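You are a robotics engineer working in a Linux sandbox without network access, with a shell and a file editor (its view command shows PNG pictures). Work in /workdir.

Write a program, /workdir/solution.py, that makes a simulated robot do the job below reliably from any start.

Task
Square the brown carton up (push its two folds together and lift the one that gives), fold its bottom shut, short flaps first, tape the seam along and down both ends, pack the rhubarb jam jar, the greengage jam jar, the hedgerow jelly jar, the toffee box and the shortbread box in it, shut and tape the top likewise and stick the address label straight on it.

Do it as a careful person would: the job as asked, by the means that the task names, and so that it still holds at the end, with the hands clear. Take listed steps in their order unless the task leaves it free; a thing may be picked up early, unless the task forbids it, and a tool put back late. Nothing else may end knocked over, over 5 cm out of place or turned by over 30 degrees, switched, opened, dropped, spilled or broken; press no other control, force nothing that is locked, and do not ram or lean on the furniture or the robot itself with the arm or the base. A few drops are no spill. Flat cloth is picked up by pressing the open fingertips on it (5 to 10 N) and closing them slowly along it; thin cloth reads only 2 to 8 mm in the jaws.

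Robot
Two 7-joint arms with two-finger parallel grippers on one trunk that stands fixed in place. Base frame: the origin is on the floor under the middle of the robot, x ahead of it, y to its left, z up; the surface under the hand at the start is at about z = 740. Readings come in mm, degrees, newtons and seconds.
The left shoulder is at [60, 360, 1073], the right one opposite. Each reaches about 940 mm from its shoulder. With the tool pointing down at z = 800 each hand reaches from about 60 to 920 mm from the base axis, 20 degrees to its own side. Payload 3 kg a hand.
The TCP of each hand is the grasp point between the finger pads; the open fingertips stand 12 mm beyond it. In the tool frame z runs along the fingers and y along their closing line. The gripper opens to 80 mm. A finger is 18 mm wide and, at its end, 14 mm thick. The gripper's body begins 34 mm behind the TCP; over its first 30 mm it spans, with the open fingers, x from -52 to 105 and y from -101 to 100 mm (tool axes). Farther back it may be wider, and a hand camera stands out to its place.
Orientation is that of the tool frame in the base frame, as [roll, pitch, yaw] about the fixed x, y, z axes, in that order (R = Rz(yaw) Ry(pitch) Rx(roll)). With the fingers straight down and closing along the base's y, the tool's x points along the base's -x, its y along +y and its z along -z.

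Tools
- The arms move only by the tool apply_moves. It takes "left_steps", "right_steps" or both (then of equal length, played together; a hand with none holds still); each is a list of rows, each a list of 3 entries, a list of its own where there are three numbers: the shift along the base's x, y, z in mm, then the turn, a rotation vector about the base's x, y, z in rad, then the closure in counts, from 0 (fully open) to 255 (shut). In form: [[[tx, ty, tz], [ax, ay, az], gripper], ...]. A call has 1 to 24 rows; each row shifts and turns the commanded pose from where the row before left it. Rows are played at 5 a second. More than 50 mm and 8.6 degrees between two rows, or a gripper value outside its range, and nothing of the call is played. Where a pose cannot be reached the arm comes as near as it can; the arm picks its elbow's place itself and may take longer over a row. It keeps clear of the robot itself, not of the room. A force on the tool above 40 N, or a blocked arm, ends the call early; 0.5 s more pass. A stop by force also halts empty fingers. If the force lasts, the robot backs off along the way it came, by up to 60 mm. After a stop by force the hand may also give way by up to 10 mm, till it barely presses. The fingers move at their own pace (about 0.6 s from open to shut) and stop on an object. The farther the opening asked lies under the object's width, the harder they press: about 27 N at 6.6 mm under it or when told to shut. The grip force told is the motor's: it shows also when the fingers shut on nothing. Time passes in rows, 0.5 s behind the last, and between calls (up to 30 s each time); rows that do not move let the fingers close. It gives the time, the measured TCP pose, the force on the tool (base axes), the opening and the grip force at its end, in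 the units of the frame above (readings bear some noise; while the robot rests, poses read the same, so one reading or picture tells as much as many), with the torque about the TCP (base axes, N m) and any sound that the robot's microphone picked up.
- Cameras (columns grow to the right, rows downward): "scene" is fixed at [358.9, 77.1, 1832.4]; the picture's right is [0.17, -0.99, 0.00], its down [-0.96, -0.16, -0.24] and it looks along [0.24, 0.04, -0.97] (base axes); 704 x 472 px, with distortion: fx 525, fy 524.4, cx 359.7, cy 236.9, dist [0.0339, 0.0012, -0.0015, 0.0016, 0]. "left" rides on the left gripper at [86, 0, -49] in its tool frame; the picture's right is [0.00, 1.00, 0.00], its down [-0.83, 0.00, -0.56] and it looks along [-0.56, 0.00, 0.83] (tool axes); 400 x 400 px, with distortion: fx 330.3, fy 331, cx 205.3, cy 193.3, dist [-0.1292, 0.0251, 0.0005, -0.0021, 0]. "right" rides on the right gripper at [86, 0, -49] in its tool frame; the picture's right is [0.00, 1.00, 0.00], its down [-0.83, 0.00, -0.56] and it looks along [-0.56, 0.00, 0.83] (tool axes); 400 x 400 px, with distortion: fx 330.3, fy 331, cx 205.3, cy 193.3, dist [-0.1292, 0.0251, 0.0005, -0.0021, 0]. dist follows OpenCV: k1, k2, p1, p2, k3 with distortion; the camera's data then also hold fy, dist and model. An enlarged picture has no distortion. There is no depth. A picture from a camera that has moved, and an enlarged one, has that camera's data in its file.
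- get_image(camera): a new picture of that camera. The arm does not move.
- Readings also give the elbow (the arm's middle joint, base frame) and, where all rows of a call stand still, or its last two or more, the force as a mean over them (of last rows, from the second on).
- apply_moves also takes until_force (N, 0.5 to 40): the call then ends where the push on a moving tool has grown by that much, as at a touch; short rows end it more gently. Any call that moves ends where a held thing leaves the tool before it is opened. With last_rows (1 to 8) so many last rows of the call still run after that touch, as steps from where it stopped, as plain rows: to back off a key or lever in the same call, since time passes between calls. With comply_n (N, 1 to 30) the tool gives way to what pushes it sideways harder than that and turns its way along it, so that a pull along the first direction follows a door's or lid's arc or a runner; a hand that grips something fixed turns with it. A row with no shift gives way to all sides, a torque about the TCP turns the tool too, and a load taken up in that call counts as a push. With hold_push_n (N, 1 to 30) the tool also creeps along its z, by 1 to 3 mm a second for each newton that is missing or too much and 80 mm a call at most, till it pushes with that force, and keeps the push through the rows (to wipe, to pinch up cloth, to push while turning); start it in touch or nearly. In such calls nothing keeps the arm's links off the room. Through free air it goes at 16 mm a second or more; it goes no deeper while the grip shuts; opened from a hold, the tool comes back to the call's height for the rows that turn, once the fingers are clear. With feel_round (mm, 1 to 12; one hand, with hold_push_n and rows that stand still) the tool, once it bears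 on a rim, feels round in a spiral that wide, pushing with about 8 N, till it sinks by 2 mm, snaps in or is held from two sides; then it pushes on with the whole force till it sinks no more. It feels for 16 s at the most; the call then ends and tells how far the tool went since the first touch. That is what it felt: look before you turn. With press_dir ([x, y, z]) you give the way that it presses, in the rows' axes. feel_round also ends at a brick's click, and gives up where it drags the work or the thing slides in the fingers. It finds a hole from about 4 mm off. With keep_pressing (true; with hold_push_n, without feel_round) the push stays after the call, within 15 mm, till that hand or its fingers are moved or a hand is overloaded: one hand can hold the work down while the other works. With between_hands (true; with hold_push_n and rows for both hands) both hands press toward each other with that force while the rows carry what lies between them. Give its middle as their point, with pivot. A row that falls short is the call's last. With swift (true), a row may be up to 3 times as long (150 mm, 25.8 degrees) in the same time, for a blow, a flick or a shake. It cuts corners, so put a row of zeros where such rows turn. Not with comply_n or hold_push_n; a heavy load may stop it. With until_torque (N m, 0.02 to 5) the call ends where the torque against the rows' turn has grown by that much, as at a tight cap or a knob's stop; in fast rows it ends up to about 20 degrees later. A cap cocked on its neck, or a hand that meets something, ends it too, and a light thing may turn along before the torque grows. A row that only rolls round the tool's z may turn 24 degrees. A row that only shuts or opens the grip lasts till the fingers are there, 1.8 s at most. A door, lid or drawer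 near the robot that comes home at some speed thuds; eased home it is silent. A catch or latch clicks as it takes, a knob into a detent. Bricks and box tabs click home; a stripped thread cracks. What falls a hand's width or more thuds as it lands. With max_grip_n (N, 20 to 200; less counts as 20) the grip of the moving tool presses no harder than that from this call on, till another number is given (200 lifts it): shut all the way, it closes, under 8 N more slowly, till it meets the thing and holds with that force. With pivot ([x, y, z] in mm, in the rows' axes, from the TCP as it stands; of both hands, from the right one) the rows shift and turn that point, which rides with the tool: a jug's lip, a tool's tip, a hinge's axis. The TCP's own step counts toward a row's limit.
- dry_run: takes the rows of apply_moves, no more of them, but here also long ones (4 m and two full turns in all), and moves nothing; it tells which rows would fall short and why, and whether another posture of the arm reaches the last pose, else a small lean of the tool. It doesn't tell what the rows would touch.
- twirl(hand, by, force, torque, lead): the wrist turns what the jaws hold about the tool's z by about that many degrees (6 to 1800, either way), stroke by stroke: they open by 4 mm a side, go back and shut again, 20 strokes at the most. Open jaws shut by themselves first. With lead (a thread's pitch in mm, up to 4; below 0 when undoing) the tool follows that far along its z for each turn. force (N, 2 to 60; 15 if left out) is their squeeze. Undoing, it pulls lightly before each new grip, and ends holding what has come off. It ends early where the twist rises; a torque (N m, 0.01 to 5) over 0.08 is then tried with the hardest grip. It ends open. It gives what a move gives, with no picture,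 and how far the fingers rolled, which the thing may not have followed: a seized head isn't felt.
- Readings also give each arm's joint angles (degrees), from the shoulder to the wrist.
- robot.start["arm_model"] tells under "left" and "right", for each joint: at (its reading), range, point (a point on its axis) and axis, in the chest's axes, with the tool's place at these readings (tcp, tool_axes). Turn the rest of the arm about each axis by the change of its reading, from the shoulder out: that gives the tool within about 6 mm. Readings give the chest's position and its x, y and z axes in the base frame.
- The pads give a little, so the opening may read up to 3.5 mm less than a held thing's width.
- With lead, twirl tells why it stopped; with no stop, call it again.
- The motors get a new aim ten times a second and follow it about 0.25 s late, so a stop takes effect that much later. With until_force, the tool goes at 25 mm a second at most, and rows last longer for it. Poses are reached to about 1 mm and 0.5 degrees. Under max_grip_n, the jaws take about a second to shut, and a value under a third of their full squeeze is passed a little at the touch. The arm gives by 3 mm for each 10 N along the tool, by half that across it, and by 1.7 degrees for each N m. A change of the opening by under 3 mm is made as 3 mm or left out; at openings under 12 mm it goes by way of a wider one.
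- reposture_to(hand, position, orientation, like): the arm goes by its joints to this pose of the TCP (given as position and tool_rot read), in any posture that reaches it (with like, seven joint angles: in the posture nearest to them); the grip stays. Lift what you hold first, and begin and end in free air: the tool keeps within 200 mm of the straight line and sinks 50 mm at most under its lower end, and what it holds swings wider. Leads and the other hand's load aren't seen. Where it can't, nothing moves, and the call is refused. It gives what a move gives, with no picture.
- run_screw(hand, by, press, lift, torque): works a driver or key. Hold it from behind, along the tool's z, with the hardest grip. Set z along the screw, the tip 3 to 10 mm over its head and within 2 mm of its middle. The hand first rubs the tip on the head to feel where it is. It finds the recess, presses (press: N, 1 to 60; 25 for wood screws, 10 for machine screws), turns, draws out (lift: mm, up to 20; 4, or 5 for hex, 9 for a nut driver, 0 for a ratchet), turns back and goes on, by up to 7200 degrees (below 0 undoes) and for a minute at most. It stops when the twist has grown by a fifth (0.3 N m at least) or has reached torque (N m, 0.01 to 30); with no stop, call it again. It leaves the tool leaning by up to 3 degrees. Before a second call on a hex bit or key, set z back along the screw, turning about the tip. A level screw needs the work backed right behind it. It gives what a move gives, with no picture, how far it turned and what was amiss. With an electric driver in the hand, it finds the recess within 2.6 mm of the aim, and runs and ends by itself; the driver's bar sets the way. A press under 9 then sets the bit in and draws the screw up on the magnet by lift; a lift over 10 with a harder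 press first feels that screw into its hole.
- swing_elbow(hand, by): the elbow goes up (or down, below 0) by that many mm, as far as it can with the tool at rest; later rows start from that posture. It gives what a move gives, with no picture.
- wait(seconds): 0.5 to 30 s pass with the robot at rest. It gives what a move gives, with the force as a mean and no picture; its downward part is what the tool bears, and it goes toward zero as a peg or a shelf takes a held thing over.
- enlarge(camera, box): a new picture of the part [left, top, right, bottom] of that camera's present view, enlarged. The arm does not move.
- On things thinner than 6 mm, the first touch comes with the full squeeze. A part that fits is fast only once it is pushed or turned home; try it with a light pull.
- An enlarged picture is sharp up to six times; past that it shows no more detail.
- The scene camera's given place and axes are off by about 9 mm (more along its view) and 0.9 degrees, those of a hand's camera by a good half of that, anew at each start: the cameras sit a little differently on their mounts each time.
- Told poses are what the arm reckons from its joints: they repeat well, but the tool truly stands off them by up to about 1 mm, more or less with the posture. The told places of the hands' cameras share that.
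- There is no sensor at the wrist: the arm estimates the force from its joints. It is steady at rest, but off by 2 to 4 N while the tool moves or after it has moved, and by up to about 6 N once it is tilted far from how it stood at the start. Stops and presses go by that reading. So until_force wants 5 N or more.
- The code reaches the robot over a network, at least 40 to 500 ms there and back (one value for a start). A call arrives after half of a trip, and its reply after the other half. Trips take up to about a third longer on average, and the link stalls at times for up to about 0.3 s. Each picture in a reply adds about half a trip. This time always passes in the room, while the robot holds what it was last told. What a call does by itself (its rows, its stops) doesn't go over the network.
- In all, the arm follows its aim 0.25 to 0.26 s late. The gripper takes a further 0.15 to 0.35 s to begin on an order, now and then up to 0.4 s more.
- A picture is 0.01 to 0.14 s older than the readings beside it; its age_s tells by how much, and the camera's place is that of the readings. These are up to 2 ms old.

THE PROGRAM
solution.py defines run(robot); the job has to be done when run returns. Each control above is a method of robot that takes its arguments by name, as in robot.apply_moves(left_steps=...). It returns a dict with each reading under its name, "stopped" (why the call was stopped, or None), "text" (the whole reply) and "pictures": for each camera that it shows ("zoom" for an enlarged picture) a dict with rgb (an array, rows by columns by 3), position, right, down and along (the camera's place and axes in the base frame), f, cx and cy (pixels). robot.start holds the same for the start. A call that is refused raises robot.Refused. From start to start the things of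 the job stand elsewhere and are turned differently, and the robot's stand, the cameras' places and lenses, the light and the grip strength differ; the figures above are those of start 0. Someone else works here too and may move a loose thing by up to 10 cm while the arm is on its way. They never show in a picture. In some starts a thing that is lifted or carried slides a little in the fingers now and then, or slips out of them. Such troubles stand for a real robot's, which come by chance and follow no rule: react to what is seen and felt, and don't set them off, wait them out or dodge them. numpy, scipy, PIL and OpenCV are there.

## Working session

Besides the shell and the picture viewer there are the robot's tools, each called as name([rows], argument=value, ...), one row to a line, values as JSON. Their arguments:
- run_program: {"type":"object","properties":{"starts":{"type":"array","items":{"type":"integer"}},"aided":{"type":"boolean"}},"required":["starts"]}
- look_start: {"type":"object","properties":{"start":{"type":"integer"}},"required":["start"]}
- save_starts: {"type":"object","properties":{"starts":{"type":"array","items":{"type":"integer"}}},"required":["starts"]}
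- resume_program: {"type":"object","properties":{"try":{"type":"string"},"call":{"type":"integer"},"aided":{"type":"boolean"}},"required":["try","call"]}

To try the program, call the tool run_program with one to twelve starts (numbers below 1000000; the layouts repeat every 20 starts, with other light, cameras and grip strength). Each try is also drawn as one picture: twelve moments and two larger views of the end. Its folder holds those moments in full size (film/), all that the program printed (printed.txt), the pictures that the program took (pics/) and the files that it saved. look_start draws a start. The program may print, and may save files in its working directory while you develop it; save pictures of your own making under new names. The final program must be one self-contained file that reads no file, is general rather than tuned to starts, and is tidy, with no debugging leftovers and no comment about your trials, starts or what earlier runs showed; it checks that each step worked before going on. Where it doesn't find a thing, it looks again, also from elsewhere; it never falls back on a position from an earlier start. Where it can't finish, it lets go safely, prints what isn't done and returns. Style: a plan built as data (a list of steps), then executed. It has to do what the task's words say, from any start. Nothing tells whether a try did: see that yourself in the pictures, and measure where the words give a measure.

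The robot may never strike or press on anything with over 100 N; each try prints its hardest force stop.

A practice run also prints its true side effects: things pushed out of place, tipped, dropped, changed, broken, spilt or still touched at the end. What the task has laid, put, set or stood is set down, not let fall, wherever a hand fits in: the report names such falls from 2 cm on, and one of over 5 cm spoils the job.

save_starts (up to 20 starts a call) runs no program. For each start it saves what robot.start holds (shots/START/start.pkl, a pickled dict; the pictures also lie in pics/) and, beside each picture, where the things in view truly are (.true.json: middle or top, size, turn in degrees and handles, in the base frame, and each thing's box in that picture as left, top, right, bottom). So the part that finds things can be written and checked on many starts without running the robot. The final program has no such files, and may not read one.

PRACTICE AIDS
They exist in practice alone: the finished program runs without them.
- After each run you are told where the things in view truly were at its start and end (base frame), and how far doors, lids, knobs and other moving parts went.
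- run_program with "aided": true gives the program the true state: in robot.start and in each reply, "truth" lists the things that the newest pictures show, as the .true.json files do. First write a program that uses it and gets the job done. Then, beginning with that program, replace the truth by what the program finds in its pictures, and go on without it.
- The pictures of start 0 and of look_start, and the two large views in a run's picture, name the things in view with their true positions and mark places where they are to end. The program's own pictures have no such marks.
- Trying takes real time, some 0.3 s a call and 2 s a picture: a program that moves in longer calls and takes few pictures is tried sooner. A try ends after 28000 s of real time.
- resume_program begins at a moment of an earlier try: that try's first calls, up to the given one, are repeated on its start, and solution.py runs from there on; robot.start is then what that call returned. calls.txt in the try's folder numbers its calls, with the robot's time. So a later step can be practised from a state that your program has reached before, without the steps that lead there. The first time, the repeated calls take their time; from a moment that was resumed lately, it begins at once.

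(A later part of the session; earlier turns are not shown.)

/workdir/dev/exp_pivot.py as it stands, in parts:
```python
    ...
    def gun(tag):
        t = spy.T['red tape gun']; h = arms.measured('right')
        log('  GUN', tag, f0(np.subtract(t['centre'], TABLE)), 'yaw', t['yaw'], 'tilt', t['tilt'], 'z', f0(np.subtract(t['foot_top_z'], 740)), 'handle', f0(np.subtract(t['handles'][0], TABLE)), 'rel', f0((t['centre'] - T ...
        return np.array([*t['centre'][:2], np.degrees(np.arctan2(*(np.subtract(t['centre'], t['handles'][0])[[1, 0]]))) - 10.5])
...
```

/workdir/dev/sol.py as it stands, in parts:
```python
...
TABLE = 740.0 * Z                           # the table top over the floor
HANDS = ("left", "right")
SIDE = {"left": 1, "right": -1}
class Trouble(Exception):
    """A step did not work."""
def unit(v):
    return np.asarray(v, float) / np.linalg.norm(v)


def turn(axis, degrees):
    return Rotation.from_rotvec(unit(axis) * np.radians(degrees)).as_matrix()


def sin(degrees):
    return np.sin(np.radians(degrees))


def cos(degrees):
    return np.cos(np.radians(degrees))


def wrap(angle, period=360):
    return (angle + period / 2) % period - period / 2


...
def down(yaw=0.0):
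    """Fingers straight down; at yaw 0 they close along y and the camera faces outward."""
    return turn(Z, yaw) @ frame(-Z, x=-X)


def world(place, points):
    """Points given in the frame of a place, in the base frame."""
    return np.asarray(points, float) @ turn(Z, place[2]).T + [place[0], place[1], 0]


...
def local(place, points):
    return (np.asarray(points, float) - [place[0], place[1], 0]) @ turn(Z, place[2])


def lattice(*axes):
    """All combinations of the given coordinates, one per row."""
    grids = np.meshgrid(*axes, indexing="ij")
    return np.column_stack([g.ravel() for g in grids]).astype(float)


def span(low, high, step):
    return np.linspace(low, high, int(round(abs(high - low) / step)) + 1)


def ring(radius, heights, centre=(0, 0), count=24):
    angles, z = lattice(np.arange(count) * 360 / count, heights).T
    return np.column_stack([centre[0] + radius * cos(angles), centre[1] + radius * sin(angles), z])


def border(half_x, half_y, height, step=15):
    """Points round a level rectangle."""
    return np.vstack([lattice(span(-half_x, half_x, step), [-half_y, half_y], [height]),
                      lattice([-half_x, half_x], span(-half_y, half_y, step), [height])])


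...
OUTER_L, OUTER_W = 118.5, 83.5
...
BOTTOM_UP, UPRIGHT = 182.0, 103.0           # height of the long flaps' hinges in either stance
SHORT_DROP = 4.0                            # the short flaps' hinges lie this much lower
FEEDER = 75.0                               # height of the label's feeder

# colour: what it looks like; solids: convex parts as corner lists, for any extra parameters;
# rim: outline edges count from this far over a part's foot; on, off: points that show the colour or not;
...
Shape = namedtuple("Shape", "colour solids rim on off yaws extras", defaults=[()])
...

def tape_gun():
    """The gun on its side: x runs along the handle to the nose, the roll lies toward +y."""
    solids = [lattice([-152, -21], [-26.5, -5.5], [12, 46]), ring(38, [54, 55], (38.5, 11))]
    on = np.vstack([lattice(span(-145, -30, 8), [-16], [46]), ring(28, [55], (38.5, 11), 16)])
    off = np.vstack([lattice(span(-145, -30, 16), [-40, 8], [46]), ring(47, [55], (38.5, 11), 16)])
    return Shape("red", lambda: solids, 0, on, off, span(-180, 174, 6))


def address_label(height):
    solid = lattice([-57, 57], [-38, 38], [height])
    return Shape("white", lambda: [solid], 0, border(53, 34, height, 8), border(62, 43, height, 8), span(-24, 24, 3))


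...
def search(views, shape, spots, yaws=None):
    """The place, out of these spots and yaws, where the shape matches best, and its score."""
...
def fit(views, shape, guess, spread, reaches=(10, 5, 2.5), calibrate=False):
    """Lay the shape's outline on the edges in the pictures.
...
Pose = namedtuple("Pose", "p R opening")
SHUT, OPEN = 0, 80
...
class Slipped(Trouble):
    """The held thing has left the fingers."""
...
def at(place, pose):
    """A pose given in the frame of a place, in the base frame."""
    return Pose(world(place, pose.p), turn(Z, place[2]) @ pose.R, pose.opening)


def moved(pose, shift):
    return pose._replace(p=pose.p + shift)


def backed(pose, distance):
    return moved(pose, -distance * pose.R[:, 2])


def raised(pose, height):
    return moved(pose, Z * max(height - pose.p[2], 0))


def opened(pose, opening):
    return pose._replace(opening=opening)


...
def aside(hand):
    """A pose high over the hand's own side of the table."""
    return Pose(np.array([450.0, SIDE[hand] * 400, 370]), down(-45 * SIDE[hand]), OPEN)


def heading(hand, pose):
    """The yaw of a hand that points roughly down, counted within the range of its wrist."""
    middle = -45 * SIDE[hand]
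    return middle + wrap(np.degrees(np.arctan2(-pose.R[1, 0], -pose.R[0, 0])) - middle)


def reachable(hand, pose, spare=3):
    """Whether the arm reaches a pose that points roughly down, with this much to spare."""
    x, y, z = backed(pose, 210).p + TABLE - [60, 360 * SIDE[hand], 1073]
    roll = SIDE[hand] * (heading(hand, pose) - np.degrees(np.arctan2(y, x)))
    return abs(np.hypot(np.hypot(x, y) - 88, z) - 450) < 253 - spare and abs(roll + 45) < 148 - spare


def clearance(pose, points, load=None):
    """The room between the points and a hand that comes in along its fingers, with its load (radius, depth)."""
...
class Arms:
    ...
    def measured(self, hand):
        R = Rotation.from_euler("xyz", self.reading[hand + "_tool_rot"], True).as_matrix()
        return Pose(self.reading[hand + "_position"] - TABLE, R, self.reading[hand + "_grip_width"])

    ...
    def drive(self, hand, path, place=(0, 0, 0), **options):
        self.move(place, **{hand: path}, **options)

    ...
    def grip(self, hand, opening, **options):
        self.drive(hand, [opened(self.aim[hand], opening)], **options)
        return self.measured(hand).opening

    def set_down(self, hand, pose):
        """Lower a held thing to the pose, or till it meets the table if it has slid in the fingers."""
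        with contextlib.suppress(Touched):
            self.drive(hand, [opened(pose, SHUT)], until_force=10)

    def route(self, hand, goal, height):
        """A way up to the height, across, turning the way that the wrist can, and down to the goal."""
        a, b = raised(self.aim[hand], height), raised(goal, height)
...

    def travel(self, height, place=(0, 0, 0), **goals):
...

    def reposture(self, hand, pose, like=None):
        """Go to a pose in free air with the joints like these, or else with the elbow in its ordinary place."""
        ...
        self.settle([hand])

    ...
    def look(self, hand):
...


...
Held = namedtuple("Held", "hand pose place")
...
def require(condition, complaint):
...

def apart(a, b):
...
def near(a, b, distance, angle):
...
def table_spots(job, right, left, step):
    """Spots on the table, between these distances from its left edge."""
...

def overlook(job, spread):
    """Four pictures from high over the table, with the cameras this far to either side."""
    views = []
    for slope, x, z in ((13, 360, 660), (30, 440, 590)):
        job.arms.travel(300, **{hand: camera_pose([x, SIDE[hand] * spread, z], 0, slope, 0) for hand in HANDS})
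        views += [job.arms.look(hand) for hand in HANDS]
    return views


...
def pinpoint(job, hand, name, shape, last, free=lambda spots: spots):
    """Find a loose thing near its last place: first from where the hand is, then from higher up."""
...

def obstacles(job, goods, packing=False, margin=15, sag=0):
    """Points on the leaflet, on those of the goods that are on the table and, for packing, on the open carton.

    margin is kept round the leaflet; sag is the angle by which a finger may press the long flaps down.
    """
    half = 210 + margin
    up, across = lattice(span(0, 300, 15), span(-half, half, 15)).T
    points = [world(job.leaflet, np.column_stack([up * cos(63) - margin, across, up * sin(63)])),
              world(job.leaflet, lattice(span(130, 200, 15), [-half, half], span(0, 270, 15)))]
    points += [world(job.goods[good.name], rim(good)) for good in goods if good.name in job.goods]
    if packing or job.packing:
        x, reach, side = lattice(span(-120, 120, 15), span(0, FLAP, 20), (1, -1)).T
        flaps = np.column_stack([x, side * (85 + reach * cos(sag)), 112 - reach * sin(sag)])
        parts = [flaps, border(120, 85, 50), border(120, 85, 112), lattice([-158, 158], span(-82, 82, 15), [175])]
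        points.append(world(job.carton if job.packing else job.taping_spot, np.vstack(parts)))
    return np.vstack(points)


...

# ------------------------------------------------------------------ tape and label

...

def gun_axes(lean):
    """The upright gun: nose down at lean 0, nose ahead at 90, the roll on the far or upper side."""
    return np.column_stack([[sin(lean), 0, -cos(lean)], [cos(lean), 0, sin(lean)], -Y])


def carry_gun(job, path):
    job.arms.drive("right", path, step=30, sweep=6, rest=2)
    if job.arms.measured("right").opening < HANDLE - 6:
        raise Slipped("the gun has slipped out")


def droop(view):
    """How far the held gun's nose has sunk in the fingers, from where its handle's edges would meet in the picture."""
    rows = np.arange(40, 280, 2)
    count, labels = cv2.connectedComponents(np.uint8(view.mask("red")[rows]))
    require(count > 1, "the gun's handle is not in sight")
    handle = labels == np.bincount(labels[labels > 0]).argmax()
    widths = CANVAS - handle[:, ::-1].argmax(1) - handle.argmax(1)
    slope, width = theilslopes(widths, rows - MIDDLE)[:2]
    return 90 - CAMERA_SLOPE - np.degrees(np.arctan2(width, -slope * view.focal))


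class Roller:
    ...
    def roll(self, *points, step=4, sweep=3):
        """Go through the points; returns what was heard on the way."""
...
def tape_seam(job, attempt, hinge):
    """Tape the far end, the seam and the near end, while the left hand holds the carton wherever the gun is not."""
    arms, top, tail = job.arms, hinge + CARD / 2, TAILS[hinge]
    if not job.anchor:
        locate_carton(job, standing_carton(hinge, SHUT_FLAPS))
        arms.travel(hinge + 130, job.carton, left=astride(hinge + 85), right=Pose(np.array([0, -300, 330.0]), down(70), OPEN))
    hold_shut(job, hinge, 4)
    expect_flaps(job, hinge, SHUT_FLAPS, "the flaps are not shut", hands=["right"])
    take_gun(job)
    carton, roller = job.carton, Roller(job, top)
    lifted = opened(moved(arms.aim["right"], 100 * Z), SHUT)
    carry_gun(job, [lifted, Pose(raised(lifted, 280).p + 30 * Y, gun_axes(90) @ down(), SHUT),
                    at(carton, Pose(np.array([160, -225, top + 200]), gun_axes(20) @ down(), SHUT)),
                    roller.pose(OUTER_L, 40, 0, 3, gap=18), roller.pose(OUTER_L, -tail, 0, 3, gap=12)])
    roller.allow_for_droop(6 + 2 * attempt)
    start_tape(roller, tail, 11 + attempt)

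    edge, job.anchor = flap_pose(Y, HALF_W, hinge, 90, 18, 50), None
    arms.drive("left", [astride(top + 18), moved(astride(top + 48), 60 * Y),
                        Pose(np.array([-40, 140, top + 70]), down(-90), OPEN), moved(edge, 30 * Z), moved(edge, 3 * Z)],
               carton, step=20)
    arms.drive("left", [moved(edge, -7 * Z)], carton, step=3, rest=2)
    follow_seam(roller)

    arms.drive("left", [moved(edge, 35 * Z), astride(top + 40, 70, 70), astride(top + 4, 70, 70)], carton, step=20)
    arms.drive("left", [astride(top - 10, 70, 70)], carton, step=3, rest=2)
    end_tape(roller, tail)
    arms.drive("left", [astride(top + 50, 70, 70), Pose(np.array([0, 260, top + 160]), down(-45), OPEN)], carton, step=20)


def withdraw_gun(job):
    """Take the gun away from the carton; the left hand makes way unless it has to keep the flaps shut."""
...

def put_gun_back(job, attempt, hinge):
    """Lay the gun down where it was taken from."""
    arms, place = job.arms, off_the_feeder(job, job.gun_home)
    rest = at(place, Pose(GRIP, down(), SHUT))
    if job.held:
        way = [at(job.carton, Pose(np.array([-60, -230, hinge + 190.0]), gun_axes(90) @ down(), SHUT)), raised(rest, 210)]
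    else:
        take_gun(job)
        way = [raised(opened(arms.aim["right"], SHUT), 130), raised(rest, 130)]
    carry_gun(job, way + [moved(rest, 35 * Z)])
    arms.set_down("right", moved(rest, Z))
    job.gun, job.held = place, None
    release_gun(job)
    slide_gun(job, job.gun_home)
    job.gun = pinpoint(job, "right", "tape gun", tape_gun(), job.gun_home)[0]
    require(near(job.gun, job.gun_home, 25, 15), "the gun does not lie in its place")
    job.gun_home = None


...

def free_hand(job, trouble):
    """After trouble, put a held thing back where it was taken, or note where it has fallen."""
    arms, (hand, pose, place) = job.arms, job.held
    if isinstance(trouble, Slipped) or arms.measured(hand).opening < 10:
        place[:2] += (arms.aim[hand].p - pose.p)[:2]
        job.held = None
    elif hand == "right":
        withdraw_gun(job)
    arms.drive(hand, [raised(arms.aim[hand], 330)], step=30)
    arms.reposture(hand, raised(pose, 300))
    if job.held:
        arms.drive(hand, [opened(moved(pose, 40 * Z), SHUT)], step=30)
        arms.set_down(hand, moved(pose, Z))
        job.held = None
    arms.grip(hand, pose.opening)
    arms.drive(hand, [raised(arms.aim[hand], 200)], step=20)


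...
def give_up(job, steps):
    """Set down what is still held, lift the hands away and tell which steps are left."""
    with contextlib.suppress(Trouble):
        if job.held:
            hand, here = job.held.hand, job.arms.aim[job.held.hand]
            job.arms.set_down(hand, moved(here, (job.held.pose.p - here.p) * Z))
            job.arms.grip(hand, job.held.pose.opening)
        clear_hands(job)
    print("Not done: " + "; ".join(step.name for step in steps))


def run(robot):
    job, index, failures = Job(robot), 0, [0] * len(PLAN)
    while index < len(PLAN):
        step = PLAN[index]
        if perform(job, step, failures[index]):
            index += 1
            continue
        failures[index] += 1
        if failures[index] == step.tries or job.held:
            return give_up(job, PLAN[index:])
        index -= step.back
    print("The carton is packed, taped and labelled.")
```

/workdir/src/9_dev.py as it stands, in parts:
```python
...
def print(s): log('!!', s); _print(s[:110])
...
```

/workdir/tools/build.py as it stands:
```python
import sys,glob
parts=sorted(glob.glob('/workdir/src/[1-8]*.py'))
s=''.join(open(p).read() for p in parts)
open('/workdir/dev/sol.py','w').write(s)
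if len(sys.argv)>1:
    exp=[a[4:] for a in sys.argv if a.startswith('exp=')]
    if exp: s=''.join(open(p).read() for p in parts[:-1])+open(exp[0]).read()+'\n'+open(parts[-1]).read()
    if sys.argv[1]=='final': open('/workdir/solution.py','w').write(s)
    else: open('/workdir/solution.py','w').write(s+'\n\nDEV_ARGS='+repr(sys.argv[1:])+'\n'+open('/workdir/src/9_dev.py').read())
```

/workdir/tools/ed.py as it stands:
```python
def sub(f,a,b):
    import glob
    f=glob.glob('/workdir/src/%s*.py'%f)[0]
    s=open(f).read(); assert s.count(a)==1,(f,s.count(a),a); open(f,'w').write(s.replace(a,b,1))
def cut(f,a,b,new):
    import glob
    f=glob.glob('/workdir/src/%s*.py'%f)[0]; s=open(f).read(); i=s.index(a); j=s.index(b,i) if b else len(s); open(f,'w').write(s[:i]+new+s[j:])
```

run_program(starts=[84,56], aided=true)

```text
start 84: the program ran to its end; ended at 163 s after 52 calls; force stops 0; side effects: none; picture: runs/083_start84/film.png
truly, at the start (base frame, mm): brown carton middle [516.0, 91.0, 742.0], turned -96.0 degrees; rhubarb jam jar middle [542.0, 274.0, 771.0], turned -104.0 degrees; brown carton inside top [472.0, 96.0, 823.0], turned -96.0 degrees; greengage jam jar middle [466.0, 291.0, 771.0], turned -173.0 degrees; hedgerow jelly jar middle [782.0, 313.0, 771.0], turned -8.0 degrees; toffee box middle [758.0, 397.0, 770.0], turned -68.0 degrees; shortbread box middle [668.0, 318.0, 767.0], turned -9.0 degrees; address label middle [635.0, -420.0, 815.0], turned -90.0 degrees; red tape gun middle [572.0, -269.0, 769.0], turned 3.0 degrees; brown carton back top flap middle [590.0, -78.0, 751.0], turned to 0.0 degrees (shut 90.0, open 0.0); brown carton right top flap middle [582.0, -112.0, 745.0], turned to -0.0 degrees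 (shut 90.0, open 0.0); brown carton back wall middle [499.0, -68.0, 751.0], turned to 178.0 degrees (shut 90.0, open 0.0); brown carton right wall middle [495.0, -103.0, 745.0], turned to 2.0 degrees (shut 90.0, open 0.0); brown carton left bottom flap middle [433.0, 135.0, 748.0], turned to 0.0 degrees (shut 90.0, open 0.0); brown carton left wall middle [520.0, 126.0, 748.0], turned to 2.0 degrees (shut 90.0, open 0.0); brown carton left top flap middle [607.0, 116.0, 748.0], turned to 0.0 degrees (shut 90.0, open 0.0)
truly, at the end (base frame, mm): brown carton middle [516.0, 91.0, 742.0], turned -96.0 degrees; rhubarb jam jar middle [542.0, 274.0, 771.0], turned -104.0 degrees; greengage jam jar middle [466.0, 291.0, 771.0], turned -173.0 degrees; hedgerow jelly jar middle [782.0, 313.0, 771.0], turned -8.0 degrees; toffee box middle [758.0, 397.0, 770.0], turned -68.0 degrees; shortbread box middle [668.0, 318.0, 767.0], turned -9.0 degrees; address label middle [635.0, -420.0, 815.0], turned -90.0 degrees; red tape gun middle [574.0, -265.0, 769.0], turned 2.0 degrees; brown carton right wall middle [495.0, -103.0, 745.0], turned to 2.0 degrees (shut 90.0, open 0.0); label feeder middle [661.0, -420.0, 777.0], turned -90.0 degrees; brown carton right top flap middle [582.0, -112.0, 745.0], turned to -0.0 degrees (shut 90.0, open 0.0); brown carton right bottom flap middle [409.0, -94.0, 745.0], turned to -0.0 degrees (shut 90.0, open 0.0); brown carton back wall middle [499.0, -68.0, 751.0], turned to 178.0 degrees (shut 90.0, open 0.0); brown carton back top flap middle [590.0, -78.0, 751.0], turned to 0.0 degrees (shut 90.0, open 0.0); brown carton back bottom flap middle [408.0, -58.0, 751.0], turned to 0.0 degrees (shut 90.0, open 0.0); brown carton front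 top flap middle [607.0, 81.0, 742.0], turned to 0.0 degrees (shut 90.0, open 0.0)
truly, parts that move: brown carton back top flap turns from 90 (shut) to 0 (open) degrees: 0 at the start, 0 to 0 on the way, 0 at the end; brown carton right top flap turns from 90 (shut) to 0 (open) degrees: -0 at the start, -0 to -0 on the way, -0 at the end; brown carton back wall turns from 90 (shut) to 0 (open) degrees: 178 at the start, 178 to 178 on the way, 178 at the end; brown carton right wall turns from 90 (shut) to 0 (open) degrees: 2 at the start, 2 to 2 on the way, 2 at the end; brown carton left bottom flap turns from 90 (shut) to 0 (open) degrees: 0 at the start, 0 to 0 on the way, 0 at the end; brown carton left wall turns from 90 (shut) to 0 (open) degrees: 2 at the start, 2 to 2 on the way, 2 at the end; brown carton left top flap turns from 90 (shut) to 0 (open) degrees: 0 at the start, 0 to 0 on the way, 0 at the end; brown carton right bottom flap turns from 90 (shut) to 0 (open) degrees: -0 at the start, -0 to -0 on the way, -0 at the end
stopped

start 56: the program ran to its end; ended at 3 s after 1 calls; force stops 0; side effects: none; picture: runs/083_start56/film.png
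truly, at the start (base frame, mm): brown carton middle [528.0, 175.0, 742.0], turned -71.0 degrees; rhubarb jam jar middle [676.0, 401.0, 771.0], turned 171.0 degrees; brown carton inside top [486.0, 161.0, 823.0], turned -71.0 degrees; greengage jam jar middle [504.0, 500.0, 771.0], turned 163.0 degrees; hedgerow jelly jar middle [784.0, 129.0, 771.0], turned 26.0 degrees; toffee box middle [542.0, 388.0, 770.0], turned -152.0 degrees; shortbread box middle [637.0, 486.0, 767.0], turned 8.0 degrees; address label middle [699.0, -378.0, 815.0], turned -90.0 degrees; brown carton back bottom flap middle [493.0, -6.0, 751.0], turned to 0.0 degrees (shut 90.0, open 0.0); brown carton back wall middle [579.0, 23.0, 751.0], turned to 178.0 degrees (shut 90.0, open 0.0); brown carton back top flap middle [666.0, 52.0, 751.0], turned to 0.0 degrees (shut 90.0, open 0.0); brown carton front bottom flap middle [442.0, 146.0, 742.0], turned to 0.0 degrees (shut 90.0, open 0.0); brown carton left bottom flap middle [434.0, 180.0, 748.0], turned to 0.0 degrees (shut 90.0, open 0.0); brown carton left wall middle [517.0, 208.0, 748.0], turned to 2.0 degrees (shut 90.0, open 0.0); brown carton front top flap middle [615.0, 204.0, 742.0], turned to 0.0 degrees (shut 90.0, open 0.0); brown carton left top flap middle [600.0, 236.0, 748.0], turned to 0.0 degrees (shut 90.0, open 0.0)
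truly, at the end (base frame, mm): brown carton middle [528.0, 175.0, 742.0], turned -71.0 degrees; rhubarb jam jar middle [676.0, 401.0, 771.0], turned 171.0 degrees; brown carton inside top [486.0, 161.0, 823.0], turned -71.0 degrees; greengage jam jar middle [504.0, 500.0, 771.0], turned 163.0 degrees; hedgerow jelly jar middle [784.0, 129.0, 771.0], turned 26.0 degrees; toffee box middle [542.0, 388.0, 770.0], turned -152.0 degrees; shortbread box middle [637.0, 486.0, 767.0], turned 8.0 degrees; address label middle [699.0, -378.0, 815.0], turned -90.0 degrees; brown carton back bottom flap middle [493.0, -6.0, 751.0], turned to 0.0 degrees (shut 90.0, open 0.0); brown carton back wall middle [579.0, 23.0, 751.0], turned to 178.0 degrees (shut 90.0, open 0.0); brown carton back top flap middle [666.0, 52.0, 751.0], turned to 0.0 degrees (shut 90.0, open 0.0); brown carton front bottom flap middle [442.0, 146.0, 742.0], turned to 0.0 degrees (shut 90.0, open 0.0); brown carton left bottom flap middle [434.0, 180.0, 748.0], turned to 0.0 degrees (shut 90.0, open 0.0); brown carton left wall middle [517.0, 208.0, 748.0], turned to 2.0 degrees (shut 90.0, open 0.0); brown carton front top flap middle [615.0, 204.0, 742.0], turned to 0.0 degrees (shut 90.0, open 0.0); brown carton left top flap middle [600.0, 236.0, 748.0], turned to 0.0 degrees (shut 90.0, open 0.0)
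truly, parts that move: brown carton back bottom flap turns from 90 (shut) to 0 (open) degrees: 0 at the start, 0 to 0 on the way, 0 at the end; brown carton back wall turns from 90 (shut) to 0 (open) degrees: 178 at the start, 178 to 178 on the way, 178 at the end; brown carton back top flap turns from 90 (shut) to 0 (open) degrees: 0 at the start, 0 to 0 on the way, 0 at the end; brown carton front bottom flap turns from 90 (shut) to 0 (open) degrees: 0 at the start, 0 to 0 on the way, 0 at the end; brown carton left bottom flap turns from 90 (shut) to 0 (open) degrees: 0 at the start, 0 to 0 on the way, 0 at the end; brown carton left wall turns from 90 (shut) to 0 (open) degrees: 2 at the start, 2 to 2 on the way, 2 at the end; brown carton front top flap turns from 90 (shut) to 0 (open) degrees: 0 at the start, 0 to 0 on the way, 0 at the end; brown carton left top flap turns from 90 (shut) to 0 (open) degrees: 0 at the start, 0 to 0 on the way, 0 at the end
y", line 1825, in run
    if perform(job, step, failures[index]):
       ~~~~~~~^^^^^^^^^^^^^^^^^^^^^^^^^^^^
  File "solution.py", line 1910, in perform
    ok = _perform(job, step, attempt)
  File "solution.py", line 1799, in perform
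    step.action(job, attempt, *step.arguments)
    ~~~~~~~~~~~^^^^^^^^^^^^^^^^^^^^^^^^^^^^^^^
  File "solution.py", line 1719, in survey
    place = gun('start'); g = Pose(np.array([u, -16, 29.0]), down(), OPEN)
  File "solution.py", line 1714, in gun
    t = spy.T['red tape gun']; h = arms.measured('right')
        ~~~~~^^^^^^^^^^^^^^^^
KeyError: 'red tape gun'
```

```bash
cd /workdir; grep -E "GUN|!!" runs/083_start84/log.txt | cut -c1-150; grep -E "survey:17(2|3)" runs/083_start84/log.txt | sed 's/ q[-0-9,]*//' | cut -c1-90 | head -30
```

```text
  GUN start 572,-269,29 yaw 3.0 tilt 0 z 0,58 handle 479,-291,29 rel 25,-128,322 seen 1
  GUN gripped 572,-268,29 yaw 3.0 tilt 0 z 0,58 handle 479,-290,29 rel -138,17,-1 seen 4
  GUN arc15 576,-268,67 yaw 3.0 tilt 15 z -2,136 handle 487,-289,92 rel -133,17,36 seen 5
  GUN arc30 590,-267,101 yaw 3.0 tilt 31 z -4,206 handle 512,-289,150 rel -118,18,72 seen 6
  GUN arc50 638,-264,154 yaw 3.0 tilt 43 z 27,281 handle 571,-285,218 rel -101,17,95 seen 7
  GUN high 636,-265,264 yaw 3.0 tilt 44 z 136,391 handle 570,-285,329 rel -100,17,95 seen 8
  GUN high 636,-265,263 yaw 3.0 tilt 44 z 136,391 handle 570,-285,329 rel -100,16,96 seen 9
  GUN down70 751,-259,203 yaw 3.0 tilt 44 z 74,331 handle 685,-279,268 rel -100,17,96 seen 10
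  GUN down55 674,-263,167 yaw 3.0 tilt 44 z 39,296 handle 608,-283,233 rel -99,17,97 seen 11
  GUN down40 614,-265,121 yaw 3.0 tilt 43 z -5,247 handle 546,-286,185 rel -99,18,97 seen 12
  GUN down25 590,-267,91 yaw 3.0 tilt 26 z -4,185 handle 507,-289,132 rel -122,17,64 seen 13
  GUN down12 576,-268,59 yaw 2.0 tilt 12 z -2,120 handle 485,-289,79 rel -134,17,31 seen 14
  GUN down4 572,-268,39 yaw 3.0 tilt 4 z -1,79 handle 480,-290,46 rel -137,17,10 seen 15
  GUN down 572,-268,29 yaw 3.0 tilt 0 z 0,58 handle 479,-290,29 rel -137,17,-1 seen 16
  GUN end 571,-268,29 yaw 3.0 tilt 0 z 0,58 handle 478,-290,29 rel -136,17,170 seen 18
  GUN start 571,-268,29 yaw 3.0 tilt 0 z 0,58 handle 478,-290,29 rel -136,17,170 seen 18
  GUN gripped 571,-267,29 yaw 2.0 tilt 0 z 0,58 handle 478,-288,29 rel -138,17,-0 seen 21
  GUN arc15 576,-267,67 yaw 3.0 tilt 15 z -2,136 handle 486,-288,92 rel -133,17,36 seen 22
  GUN arc30 589,-266,101 yaw 3.0 tilt 31 z -4,206 handle 510,-287,150 rel -118,18,72 seen 23
  GUN arc50 615,-264,136 yaw 3.0 tilt 54 z -6,278 handle 562,-284,212 rel -79,17,113 seen 24
  GUN high 578,-266,226 yaw 3.0 tilt 72 z 71,381 handle 549,-285,315 rel -43,17,133 seen 25
  GUN high 577,-266,226 yaw 3.0 tilt 72 z 71,381 handle 549,-285,315 rel -42,17,133 seen 26
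  GUN down70 692,-260,166 yaw 3.0 tilt 72 z 11,321 handle 664,-279,255 rel -42,18,132 seen 27
  GUN down55 638,-265,142 yaw 1.0 tilt 62 z -8,292 handle 595,-283,225 rel -63,17,124 seen 28
  GUN down40 612,-266,119 yaw 2.0 tilt 42 z -6,244 handle 543,-286,182 rel -101,17,94 seen 29
  GUN down25 588,-266,88 yaw 2.0 tilt 25 z -4,181 handle 505,-287,128 rel -124,17,62 seen 30
  GUN down12 576,-267,58 yaw 2.0 tilt 12 z -2,117 handle 485,-288,77 rel -135,17,30 seen 31
  GUN down4 573,-267,37 yaw 3.0 tilt 3 z -1,76 handle 480,-289,43 rel -139,17,11 seen 32
  GUN down 573,-267,29 yaw 3.0 tilt 0 z 0,58 handle 481,-289,29 rel -139,17,2 seen 33
  GUN end 572,-267,29 yaw 3.0 tilt 0 z 0,58 handle 480,-288,29 rel -138,17,171 seen 35
  GUN start 572,-267,29 yaw 3.0 tilt 0 z 0,58 handle 480,-288,29 rel -138,17,171 seen 35
  GUN gripped 572,-266,29 yaw 2.0 tilt 0 z 0,58 handle 480,-287,29 rel -80,17,0 seen 38
  GUN arc15 577,-265,67 yaw 2.0 tilt 16 z -2,136 handle 487,-286,92 rel -79,17,22 seen 39
  GUN arc30 591,-264,101 yaw 2.0 tilt 32 z -4,207 handle 512,-285,151 rel -69,18,44 seen 40
  GUN arc50 634,-262,151 yaw 2.0 tilt 41 z 28,274 handle 565,-283,213 rel -60,18,54 seen 41
  GUN high 634,-263,306 yaw 2.0 tilt 41 z 183,429 handle 564,-283,368 rel -60,17,54 seen 42
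  GUN high 634,-263,306 yaw 2.0 tilt 41 z 183,429 handle 564,-283,367 rel -60,17,54 seen 43
  GUN down70 726,-259,191 yaw 2.0 tilt 41 z 68,314 handle 656,-280,253 rel -61,18,55 seen 44
  GUN down55 665,-261,163 yaw 2.0 tilt 41 z 40,286 handle 595,-282,225 rel -60,18,55 seen 45
  GUN down40 613,-264,123 yaw 2.0 tilt 41 z 0,246 handle 544,-284,185 rel -60,17,55 seen 46
  GUN down25 589,-265,91 yaw 2.0 tilt 26 z -4,185 handle 506,-285,132 rel -72,17,38 seen 47
  GUN down12 577,-265,59 yaw 2.0 tilt 12 z -3,121 handle 487,-286,79 rel -79,17,20 seen 48
  GUN down4 574,-265,39 yaw 2.0 tilt 4 z -1,79 handle 481,-286,45 rel -82,17,8 seen 49
  GUN down 574,-265,29 yaw 2.0 tilt 0 z 0,58 handle 481,-286,29 rel -82,17,3 seen 50
  GUN end 574,-265,29 yaw 2.0 tilt 0 z 0,58 handle 482,-286,29 rel -81,17,172 seen 52
2 survey:1720 appl |r 434,-292,89 F-0,0,-0 w80 (516,91,742 y-96.0 t0) Bw178  
3 survey:1721 appl |r 435,-292,29 F1,-1,-2 w80 (516,91,742 y-96.0 t0) Bw178  
4 survey:1722 appl |r 435,-292,28 F1,-1,-2 w22g42 (516,91,742 y-96.0 t0) Bw178  
5 survey:1727 appl |r 444,-291,103 F-1,-2,-5 w22g42 (516,91,742 y-96.0 t0) Bw178  
6 survey:1727 appl |r 473,-290,173 F-1,0,-4 w22g42 (516,91,742 y-96.0 t0) Bw178  
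7 survey:1727 appl |r 538,-286,249 F-1,-1,-3 w22g42 (516,91,742 y-96.0 t0) Bw178  
8 survey:1728 appl |r 537,-287,359 F1,-1,-5 w22g42 (516,91,742 y-96.0 t0) Bw178  
9 survey:1729 wait (516,91,742 y-96.0 t0) Bw178  
10 survey:1731 appl |r 652,-281,298 F-1,1,-4 w22g42 (516,91,742 y-96.0 t0) Bw178  
11 survey:1731 appl |r 576,-285,264 F2,-1,-4 w22g42 (516,91,742 y-96.0 t0) Bw178  
12 survey:1731 appl |r 514,-288,215 F2,0,-0 w22g42 (516,91,742 y-96.0 t0) Bw178  
13 survey:1731 appl |r 467,-290,152 F1,0,-1 w22g42 (516,91,742 y-96.0 t0) Bw178  
14 survey:1731 appl |r 442,-291,89 F-1,-0,-0 w22g42 (516,91,742 y-96.0 t0) Bw178  
15 survey:1731 appl |r 436,-292,49 F0,-1,0 w22g42 (516,91,742 y-96.0 t0) Bw178  
17 survey:1735 appl |r 435,-292,28 F-1,-1,-0 w80 (516,91,742 y-96.0 t0) Bw178  
18 survey:1736 appl |r 435,-292,199 F-0,0,-0 w80 (516,91,742 y-96.0 t0) Bw178  
19 survey:1720 appl |r 434,-291,88 F0,-1,0 w80 (516,91,742 y-96.0 t0) Bw178  
20 survey:1721 appl |r 434,-290,28 F0,-0,1 w80 (516,91,742 y-96.0 t0) Bw178  
21 survey:1722 appl |r 434,-290,28 F0,-0,1 w22g21 (516,91,742 y-96.0 t0) Bw178  
22 survey:1727 appl |r 444,-290,103 F1,-1,-5 w22g21 (516,91,742 y-96.0 t0) Bw178  
23 survey:1727 appl |r 472,-289,173 F-2,-0,-4 w22g21 (516,91,742 y-96.0 t0) Bw178  
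24 survey:1727 appl |r 537,-285,249 F0,0,-3 w22g21 (516,91,742 y-96.0 t0) Bw178  
25 survey:1728 appl |r 537,-285,359 F-1,-2,-3 w22g21 (516,91,742 y-96.0 t0) Bw178  
26 survey:1729 wait (516,91,742 y-96.0 t0) Bw178  
27 survey:1731 appl |r 652,-280,298 F2,-0,-3 w22g20 (516,91,742 y-96.0 t0) Bw178  
28 survey:1731 appl |r 576,-284,266 F-1,0,2 w22g20 (516,91,742 y-96.0 t0) Bw178  
29 survey:1731 appl |r 512,-287,213 F3,-0,-1 w22g21 (516,91,742 y-96.0 t0) Bw178  
30 survey:1731 appl |r 465,-289,150 F-1,-3,-0 w22g20 (516,91,742 y-96.0 t0) Bw178  
31 survey:1731 appl |r 442,-290,88 F0,-2,-0 w22g21 (516,91,742 y-96.0 t0) Bw178  
32 survey:1731 appl |r 435,-291,48 F1,1,-2 w22g21 (516,91,742 y-96.0 t0) Bw178  
```

```bash
cd /workdir && python3 - <<'E'
import sys; sys.path.insert(0,'tools')
from ed import *
cut('20','def tape_gun():','def address_label','''def tape_gun(face=1):
    """The gun on its side: x runs along the handle to the nose; the roll lies toward +y, or -y if the face is -1."""
    solids = [lattice([-152, -21], [-26.5, -5.5], [12, 46])]
    on, off = lattice(span(-145, -30, 8), [-16], [46]), lattice(span(-145, -30, 16), [-40, 8], [46])
    if face > 0:
        solids.append(ring(38, [54, 55], HUB))
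        on, off = np.vstack([on, ring(28, [55], HUB, 16)]), np.vstack([off, ring(47, [55], HUB, 16)])
    else:
        off = np.vstack([off, ring(10, [58], HUB, 8), lattice([-175, -165], [-16], [46])])
    flip = np.array([1, face, 1])
    return Shape("red", lambda: [solid * flip for solid in solids], 0, on * flip, off * flip, span(-180, 174, 6))


''')
sub('20','''FEEDER = 75.0                               # height of the label's feeder
''','''FEEDER = 75.0                               # height of the label's feeder
HUB = (38.5, 11)                            # the middle of the gun's roll
''')
cut('55','def obstacles(job','    points += [world(job.goods','''def on_leaflet(job, margin):
    """Points on the leaning leaflet and its prop, with a margin round it."""
    half = 210 + margin
    up, across = lattice(span(0, 300, 15), span(-half, half, 15)).T
    return world(job.leaflet, np.vstack([np.column_stack([up * cos(63) - margin, across, up * sin(63)]),
                                         lattice(span(130, 200, 15), [-half, half], span(0, 270, 15))]))


def obstacles(job, goods, packing=False, margin=15, sag=0):
    """Points on the leaflet, on those of the goods that are on the table and, for packing, on the open carton.

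    margin is kept round the leaflet; sag is the angle by which a finger may press the long flaps down.
    """
    points = [on_leaflet(job, margin)]
''')
sub('50','''def overlook(job, spread):
    """Four pictures from high over the table, with the cameras this far to either side."""''','''def overlook(job, spread, hands=HANDS):
    """Two pictures with each hand from high over the table, with the cameras this far to the side."""''')
sub('50','''slope, 0) for hand in HANDS})
        views += [job.arms.look(hand) for hand in HANDS]''','''slope, 0) for hand in hands})
        views += [job.arms.look(hand) for hand in hands]''')
cut('70','# ------------------------------------------------------------------ tape and label','def gun_axes','''# ------------------------------------------------------------------ handling the tape gun

GRIP = np.array([-28.0, -16, 29])           # where the gun is held, right behind the roll, in its frame as it lies
BUTT, NOSE = -134, 150                      # the last place to hold its handle, and its front end
HANDLE = 22


def on_feeder(job):
    return world(job.label, border(60, 60, FEEDER, 10) + 26 * X)


def off_the_feeder(job, place):
    """The nearest place for the gun at which the wide hand that takes it clears the label's feeder."""
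    places = [place + [0, shift, 0] for shift in span(0, 90, 5)]
    return next((one for one in places if clearance(at(one, Pose(GRIP, down(), OPEN)), on_feeder(job)) > 12), place)


def shut_on_handle(job, force):
    opening = job.arms.grip("right", SHUT, max_grip_n=force)
    require(abs(opening - HANDLE) < 3, "the gun's handle is not between the fingers")


def grip_handle(job, height):
    """Close the right hand on the gun's handle, this much higher than for carrying it."""
    arms, grasp = job.arms, Pose(GRIP + height * Z, down(), OPEN)
    behind = moved(grasp, -9 * X)
    try:
        arms.drive("right", [raised(behind, 75)], job.gun)
        arms.drive("right", [behind], job.gun, until_force=20)
        arms.drive("right", [opened(grasp, HANDLE + 10)], job.gun, step=3)
        shut_on_handle(job, 200)
    except Trouble:
        release_gun(job)
        raise
    if job.gun_home is None:
        job.gun_home = job.gun.copy()
    return at(job.gun, grasp)


def release_gun(job):
    """Open the right hand, draw it back from the roll and lift it."""
    hand = opened(job.arms.aim["right"], OPEN)
    clear = moved(hand, 6 * hand.R[:, 0])
    job.arms.drive("right", [hand, clear, raised(clear, 180)], step=20)


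def slide_gun(job, place):
    """Draw the gun over the table by the upper edge of its handle, with the hand above the feeder."""
    if apart(place, job.gun) > 1:
        grip_handle(job, 17)
        job.arms.drive("right", [Pose(GRIP + 17 * Z, down(), SHUT)], place, step=10)
        release_gun(job)
        job.gun = place.copy()


def carry_gun(job, path):
    job.arms.drive("right", path, step=30, sweep=6, rest=2)
    opening = job.arms.measured("right").opening
    if opening < HANDLE - 6:
        raise Slipped("the gun has slipped out")
    require(opening < HANDLE + 2, "the gun has turned in the fingers")


def swing(job, angle, share=1, tilt=0):
    """The hand's pose while the held gun sinks round its nose, from this angle (share 1) to the table (share 0)."""
    _, rest, place = job.held
    length = NOSE - local(place, rest.p)[0]
    ahead = 1.15 * length * (1 - cos(angle * share)) - 60 * (1 - cos(angle))
    axes = turn(Z, place[2])
    return Pose(rest.p + axes @ [ahead, 0, 1 + length * sin(angle * share)], turn(axes @ Y, -tilt * share) @ rest.R, SHUT)


def lay_gun(job, tilt=0):
    """Lower the held gun to its place and let go; if its nose hangs and lands first, swing the hand down round it."""
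    arms, (_, rest, place) = job.arms, job.held
    arms.set_down("right", moved(arms.aim["right"], (rest.p - arms.aim["right"].p + Z) * Z))
    angle = np.degrees(np.arcsin(min((arms.aim["right"].p - rest.p)[2] / (NOSE - local(place, rest.p)[0]), 0.98)))
    if angle > 6:
        clear = [moved(pose, 15 * Z) for pose in (arms.aim["right"], swing(job, angle, 1, tilt))]
        with contextlib.suppress(Touched):
            arms.drive("right", clear + [swing(job, angle, share, tilt) for share in span(1, 0, 1 / 8)], until_force=15)
    job.gun, job.held = place, None
    release_gun(job)


def hang_gun_home(job, grasp, flip):
    """Lift the gun by its handle in a light grip, so that it hangs, and lay it near its home, turned over if flip."""
    arms, place, held_at = job.arms, off_the_feeder(job, job.gun_home) + [0, 15, 0], local(job.gun, grasp.p)
    turned = 180 * (flip ^ (abs(wrap(heading("right", grasp) - job.gun[2])) > 90))
    place[2] -= 15 * bool(turned)
    rest = at(place, Pose(held_at * [1, -1 if flip else 1, 1], down(turned), OPEN))
    arms.travel(300, right=backed(grasp, 60))
    try:
        arms.drive("right", [grasp], until_force=15)
        shut_on_handle(job, 20)
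    except Trouble:
        release_gun(job)
        raise
    job.held = Held("right", rest, place)
    top = swing(job, 65 if held_at[0] < BUTT + 1 else 0, 1, 30 * flip)
    carry_gun(job, [opened(pose, SHUT) for pose in arms.route("right", raised(top, 400), 400)])
    lay_gun(job, 30 * flip)


def drag_gun(job, press):
    """Draw the gun toward its home under the fingertips, which press on its roll."""
    arms, way = job.arms, np.append((job.gun_home - job.gun)[:2], 0)
    arms.travel(300, right=backed(press, 40))
    arms.drive("right", [press], step=4, rest=2)
    arms.drive("right", [moved(press, 120 * unit(way))], step=10)
    arms.drive("right", [raised(arms.aim["right"], 180)], step=20)


def fetch_gun(job):
    """Find the gun after a mishap, and bring it back near its home with the proper side up."""
    carton = world(job.carton, np.vstack([border(OUTER_L + 5, OUTER_W + 10, height) for height in (20, BOTTOM_UP)]))
    points = np.vstack([on_leaflet(job, 10), on_feeder(job), carton])

    def feasible(poses):
        return next((pose for pose in (at(job.gun, pose) for pose in poses)
                     if reachable("right", pose) and reachable("right", raised(pose, 300)) and clearance(pose, points) > 3), None)

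    for _ in range(6):
        views, spots = overlook(job, 250, ["right"]), table_spots(job, 1000, 350, 10)
        guess, score, face = max(((*search(views, tape_gun(face), spots), face) for face in (1, -1)),
                                 key=lambda found: found[1] + 0.15 * found[2])
        require(score > 0.5, "the tape gun is not to be found")
        job.gun = fit(views, tape_gun(face), guess, [10, 10, 8])[0]
        if face > 0 and apart(job.gun, job.gun_home) < 110 and abs(wrap(job.gun[2] - job.gun_home[2])) < 30:
            return
        grasp = feasible(Pose(np.array([x, face * GRIP[1], GRIP[2]]), down(yaw) @ turn(Y, tilt), 50)
                         for x in (BUTT, -100, -66) for tilt in (0, 20, -20) for yaw in (0, 180))
        press = feasible(Pose(np.array([HUB[0], face * HUB[1], 62]), down(yaw) @ turn(Y, tilt), 40)
                         for tilt in (0, 12, -12) for yaw in span(0, 345, 15))
        if grasp:
            hang_gun_home(job, grasp, face < 0 and local(job.gun, grasp.p)[0] < BUTT + 1)
        else:
            require(press, "the tape gun lies where it cannot be taken")
            drag_gun(job, press)
    raise Trouble("the tape gun does not come back to its place")


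def take_gun(job):
    """Find the gun and close the right hand on its handle."""
    if job.gun_home is not None:
        fetch_gun(job)
    for _ in range(4):
        last = job.gun
        job.arms.travel(220, last, right=Pose(GRIP + 150 * Z, down(), OPEN))
        job.gun = pinpoint(job, "right", "tape gun", tape_gun(), last)[0]
        if near(job.gun, last, 20, 12):
            break
    slide_gun(job, off_the_feeder(job, job.gun))
    job.held = Held("right", grip_handle(job, 0), job.gun)


# ------------------------------------------------------------------ tape and label

ROLLER_RADIUS = 12.5
LEVER = np.array([171.0, -34, 0])           # from the grip to the roller
LABEL_OFFSET = -38                          # the label goes on the middle of the right flap
SHUT_FLAPS = (90, 90, 90, 90)
TAILS = {BOTTOM_UP: 54, UPRIGHT: 47}        # how far the tape runs down each end

# The right arm's joints, elbow out, for pointing ahead at the feeder and over the carton.
PEELING, LAYING = [-80, 45, 60, 145, -135, 35, -10], [-10, 40, 60, 120, -100, 55, 28]


''')
cut('70','''def carry_gun(job, path):
    job.arms.drive("right", path, step=30, sweep=6, rest=2)
    if job''','def droop','')
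cut('70','def put_gun_back','    slide_gun(job, job.gun_home)','''def put_gun_back(job, attempt, hinge):
    """Lay the gun down where it was taken from."""
    arms, place = job.arms, off_the_feeder(job, job.gun_home)
    rest = at(place, Pose(GRIP, down(), SHUT))
    if job.held:
        way = [at(job.carton, Pose(np.array([-60, -230, hinge + 190.0]), gun_axes(90) @ down(), SHUT)), raised(rest, 230)]
    else:
        take_gun(job)
        way = [raised(opened(arms.aim["right"], SHUT), 130), raised(rest, 130)]
    job.held = Held("right", rest, place)
    carry_gun(job, way)
    lay_gun(job)
''')
cut('80','def free_hand','def run(robot)','''def draw_in(job):
    """Bring a hand whose arm is stretched nearer to its shoulder, so that it can move freely again."""
    for hand in HANDS:
        if job.arms.reading[hand + "_joint angles"][3] < 45:
            pose = job.arms.aim[hand]
            job.arms.drive(hand, [moved(pose, 80 * unit(shoulder(hand) - pose.p))], step=15)


def free_hand(job, trouble):
    """After trouble, put a held thing down where it belongs, or note where it has fallen."""
    arms, (hand, pose, place) = job.arms, job.held
    if isinstance(trouble, Slipped) or arms.measured(hand).opening < 10:
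        place[:2] += (arms.aim[hand].p - pose.p)[:2]
        job.held = None
    elif hand == "right":
        withdraw_gun(job)
    arms.drive(hand, [raised(arms.aim[hand], 330)], step=30)
    arms.reposture(hand, raised(pose, 330 if hand == "right" else 300))
    if job.held and hand == "right":
        lay_gun(job)
    elif job.held:
        arms.drive(hand, [opened(moved(pose, 40 * Z), SHUT)], step=30)
        arms.set_down(hand, moved(pose, Z))
        job.held = None
    arms.grip(hand, pose.opening or OPEN)
    arms.drive(hand, [raised(arms.aim[hand], 200)], step=20)


def perform(job, step, attempt):
    """Try a step once; returns whether it worked."""
    try:
        step.action(job, attempt, *step.arguments)
        return True
    except Trouble as trouble:
        print(f"{step.name}: {trouble}")
        for _ in range(3):
            with contextlib.suppress(Trouble):
                draw_in(job)
                if job.held:
                    free_hand(job, trouble)
        return False


def give_up(job, steps):
    """Set down what is still held, lift the hands away and tell which steps are left."""
    if job.held:
        hand, here = job.held.hand, job.arms.aim[job.held.hand]
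        with contextlib.suppress(Trouble):
            job.arms.set_down(hand, moved(here, (job.held.pose.p - here.p) * Z))
            job.arms.grip(hand, job.held.pose.opening or OPEN)
    for hand in HANDS:
        with contextlib.suppress(Trouble):
            job.arms.travel(330, **{hand: aside(hand)})
    print("Not done: " + "; ".join(step.name for step in steps))


''')
sub('40','''def reachable(hand, pose, spare=3):
    """Whether the arm reaches a pose that points roughly down, with this much to spare."""
    x, y, z = backed(pose, 210).p + TABLE - [60, 360 * SIDE[hand], 1073]''','''def shoulder(hand):
    return np.array([60, 360 * SIDE[hand], 1073]) - TABLE


def reachable(hand, pose, spare=3):
    """Whether the arm reaches a pose that points roughly down, with this much to spare."""
    x, y, z = backed(pose, 210).p - shoulder(hand)''')
sub('70','rest = at(place, Pose(GRIP, down(), SHUT))\n    if job.held','rest = at(place, Pose(GRIP, down(), OPEN))\n    if job.held')
sub('70','''        way = [at(job.carton, Pose(np.array([-60, -230, hinge + 190.0]), gun_axes(90) @ down(), SHUT)), raised(rest, 230)]
    else:
        take_gun(job)
        way = [raised(opened(arms.aim["right"], SHUT), 130), raised(rest, 130)]''','''        way = [at(job.carton, Pose(np.array([-60, -230, hinge + 190.0]), gun_axes(90) @ down(), SHUT)), raised(rest, 230)]
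    else:
        take_gun(job)
        way = [raised(arms.aim["right"], 130), raised(rest, 130)]''')
sub('70','''    job.arms.drive("right", path, step=30, sweep=6, rest=2)
    opening''','''    job.arms.drive("right", [opened(pose, SHUT) for pose in path], step=30, sweep=6, rest=2)
    opening''')
sub('70','[opened(pose, SHUT) for pose in arms.route("right", raised(top, 400), 400)]','arms.route("right", raised(top, 400), 400)')
sub('70','lifted = opened(moved(arms.aim["right"], 100 * Z), SHUT)','lifted = moved(arms.aim["right"], 100 * Z)')
sub('80','arms.grip(hand, pose.opening or OPEN)','arms.grip(hand, pose.opening)')
sub('80','job.held.pose.opening or OPEN','job.held.pose.opening')
E
python3 tools/build.py && cat tools/smoke.py | head -40; grep -n "reachable\|^def ik\|def ik" dev/kin.py
```

```text
import sys,os,runpy,pickle; sys.path.insert(0,'/workdir/tools'); os.makedirs('/tmp/smoke',exist_ok=True); os.chdir('/tmp/smoke')
import mock
m=mock.Mock(); m.start['clock']=0; rd=m.read
def read():
    r=rd(); r.update(clock=0,**{h+k:v for h in('left','right') for k,v in(('_joint angles',[0]),('_grasp_force',0))}); return r
m.read=read
def gi(camera): print('smoke ok'); os._exit(0)
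m.get_image=gi
runpy.run_path('/workdir/solution.py')['run'](m)
19:    def ik(s,p,R,q,it=60,null=0.0,pref=None,margin=3):
```

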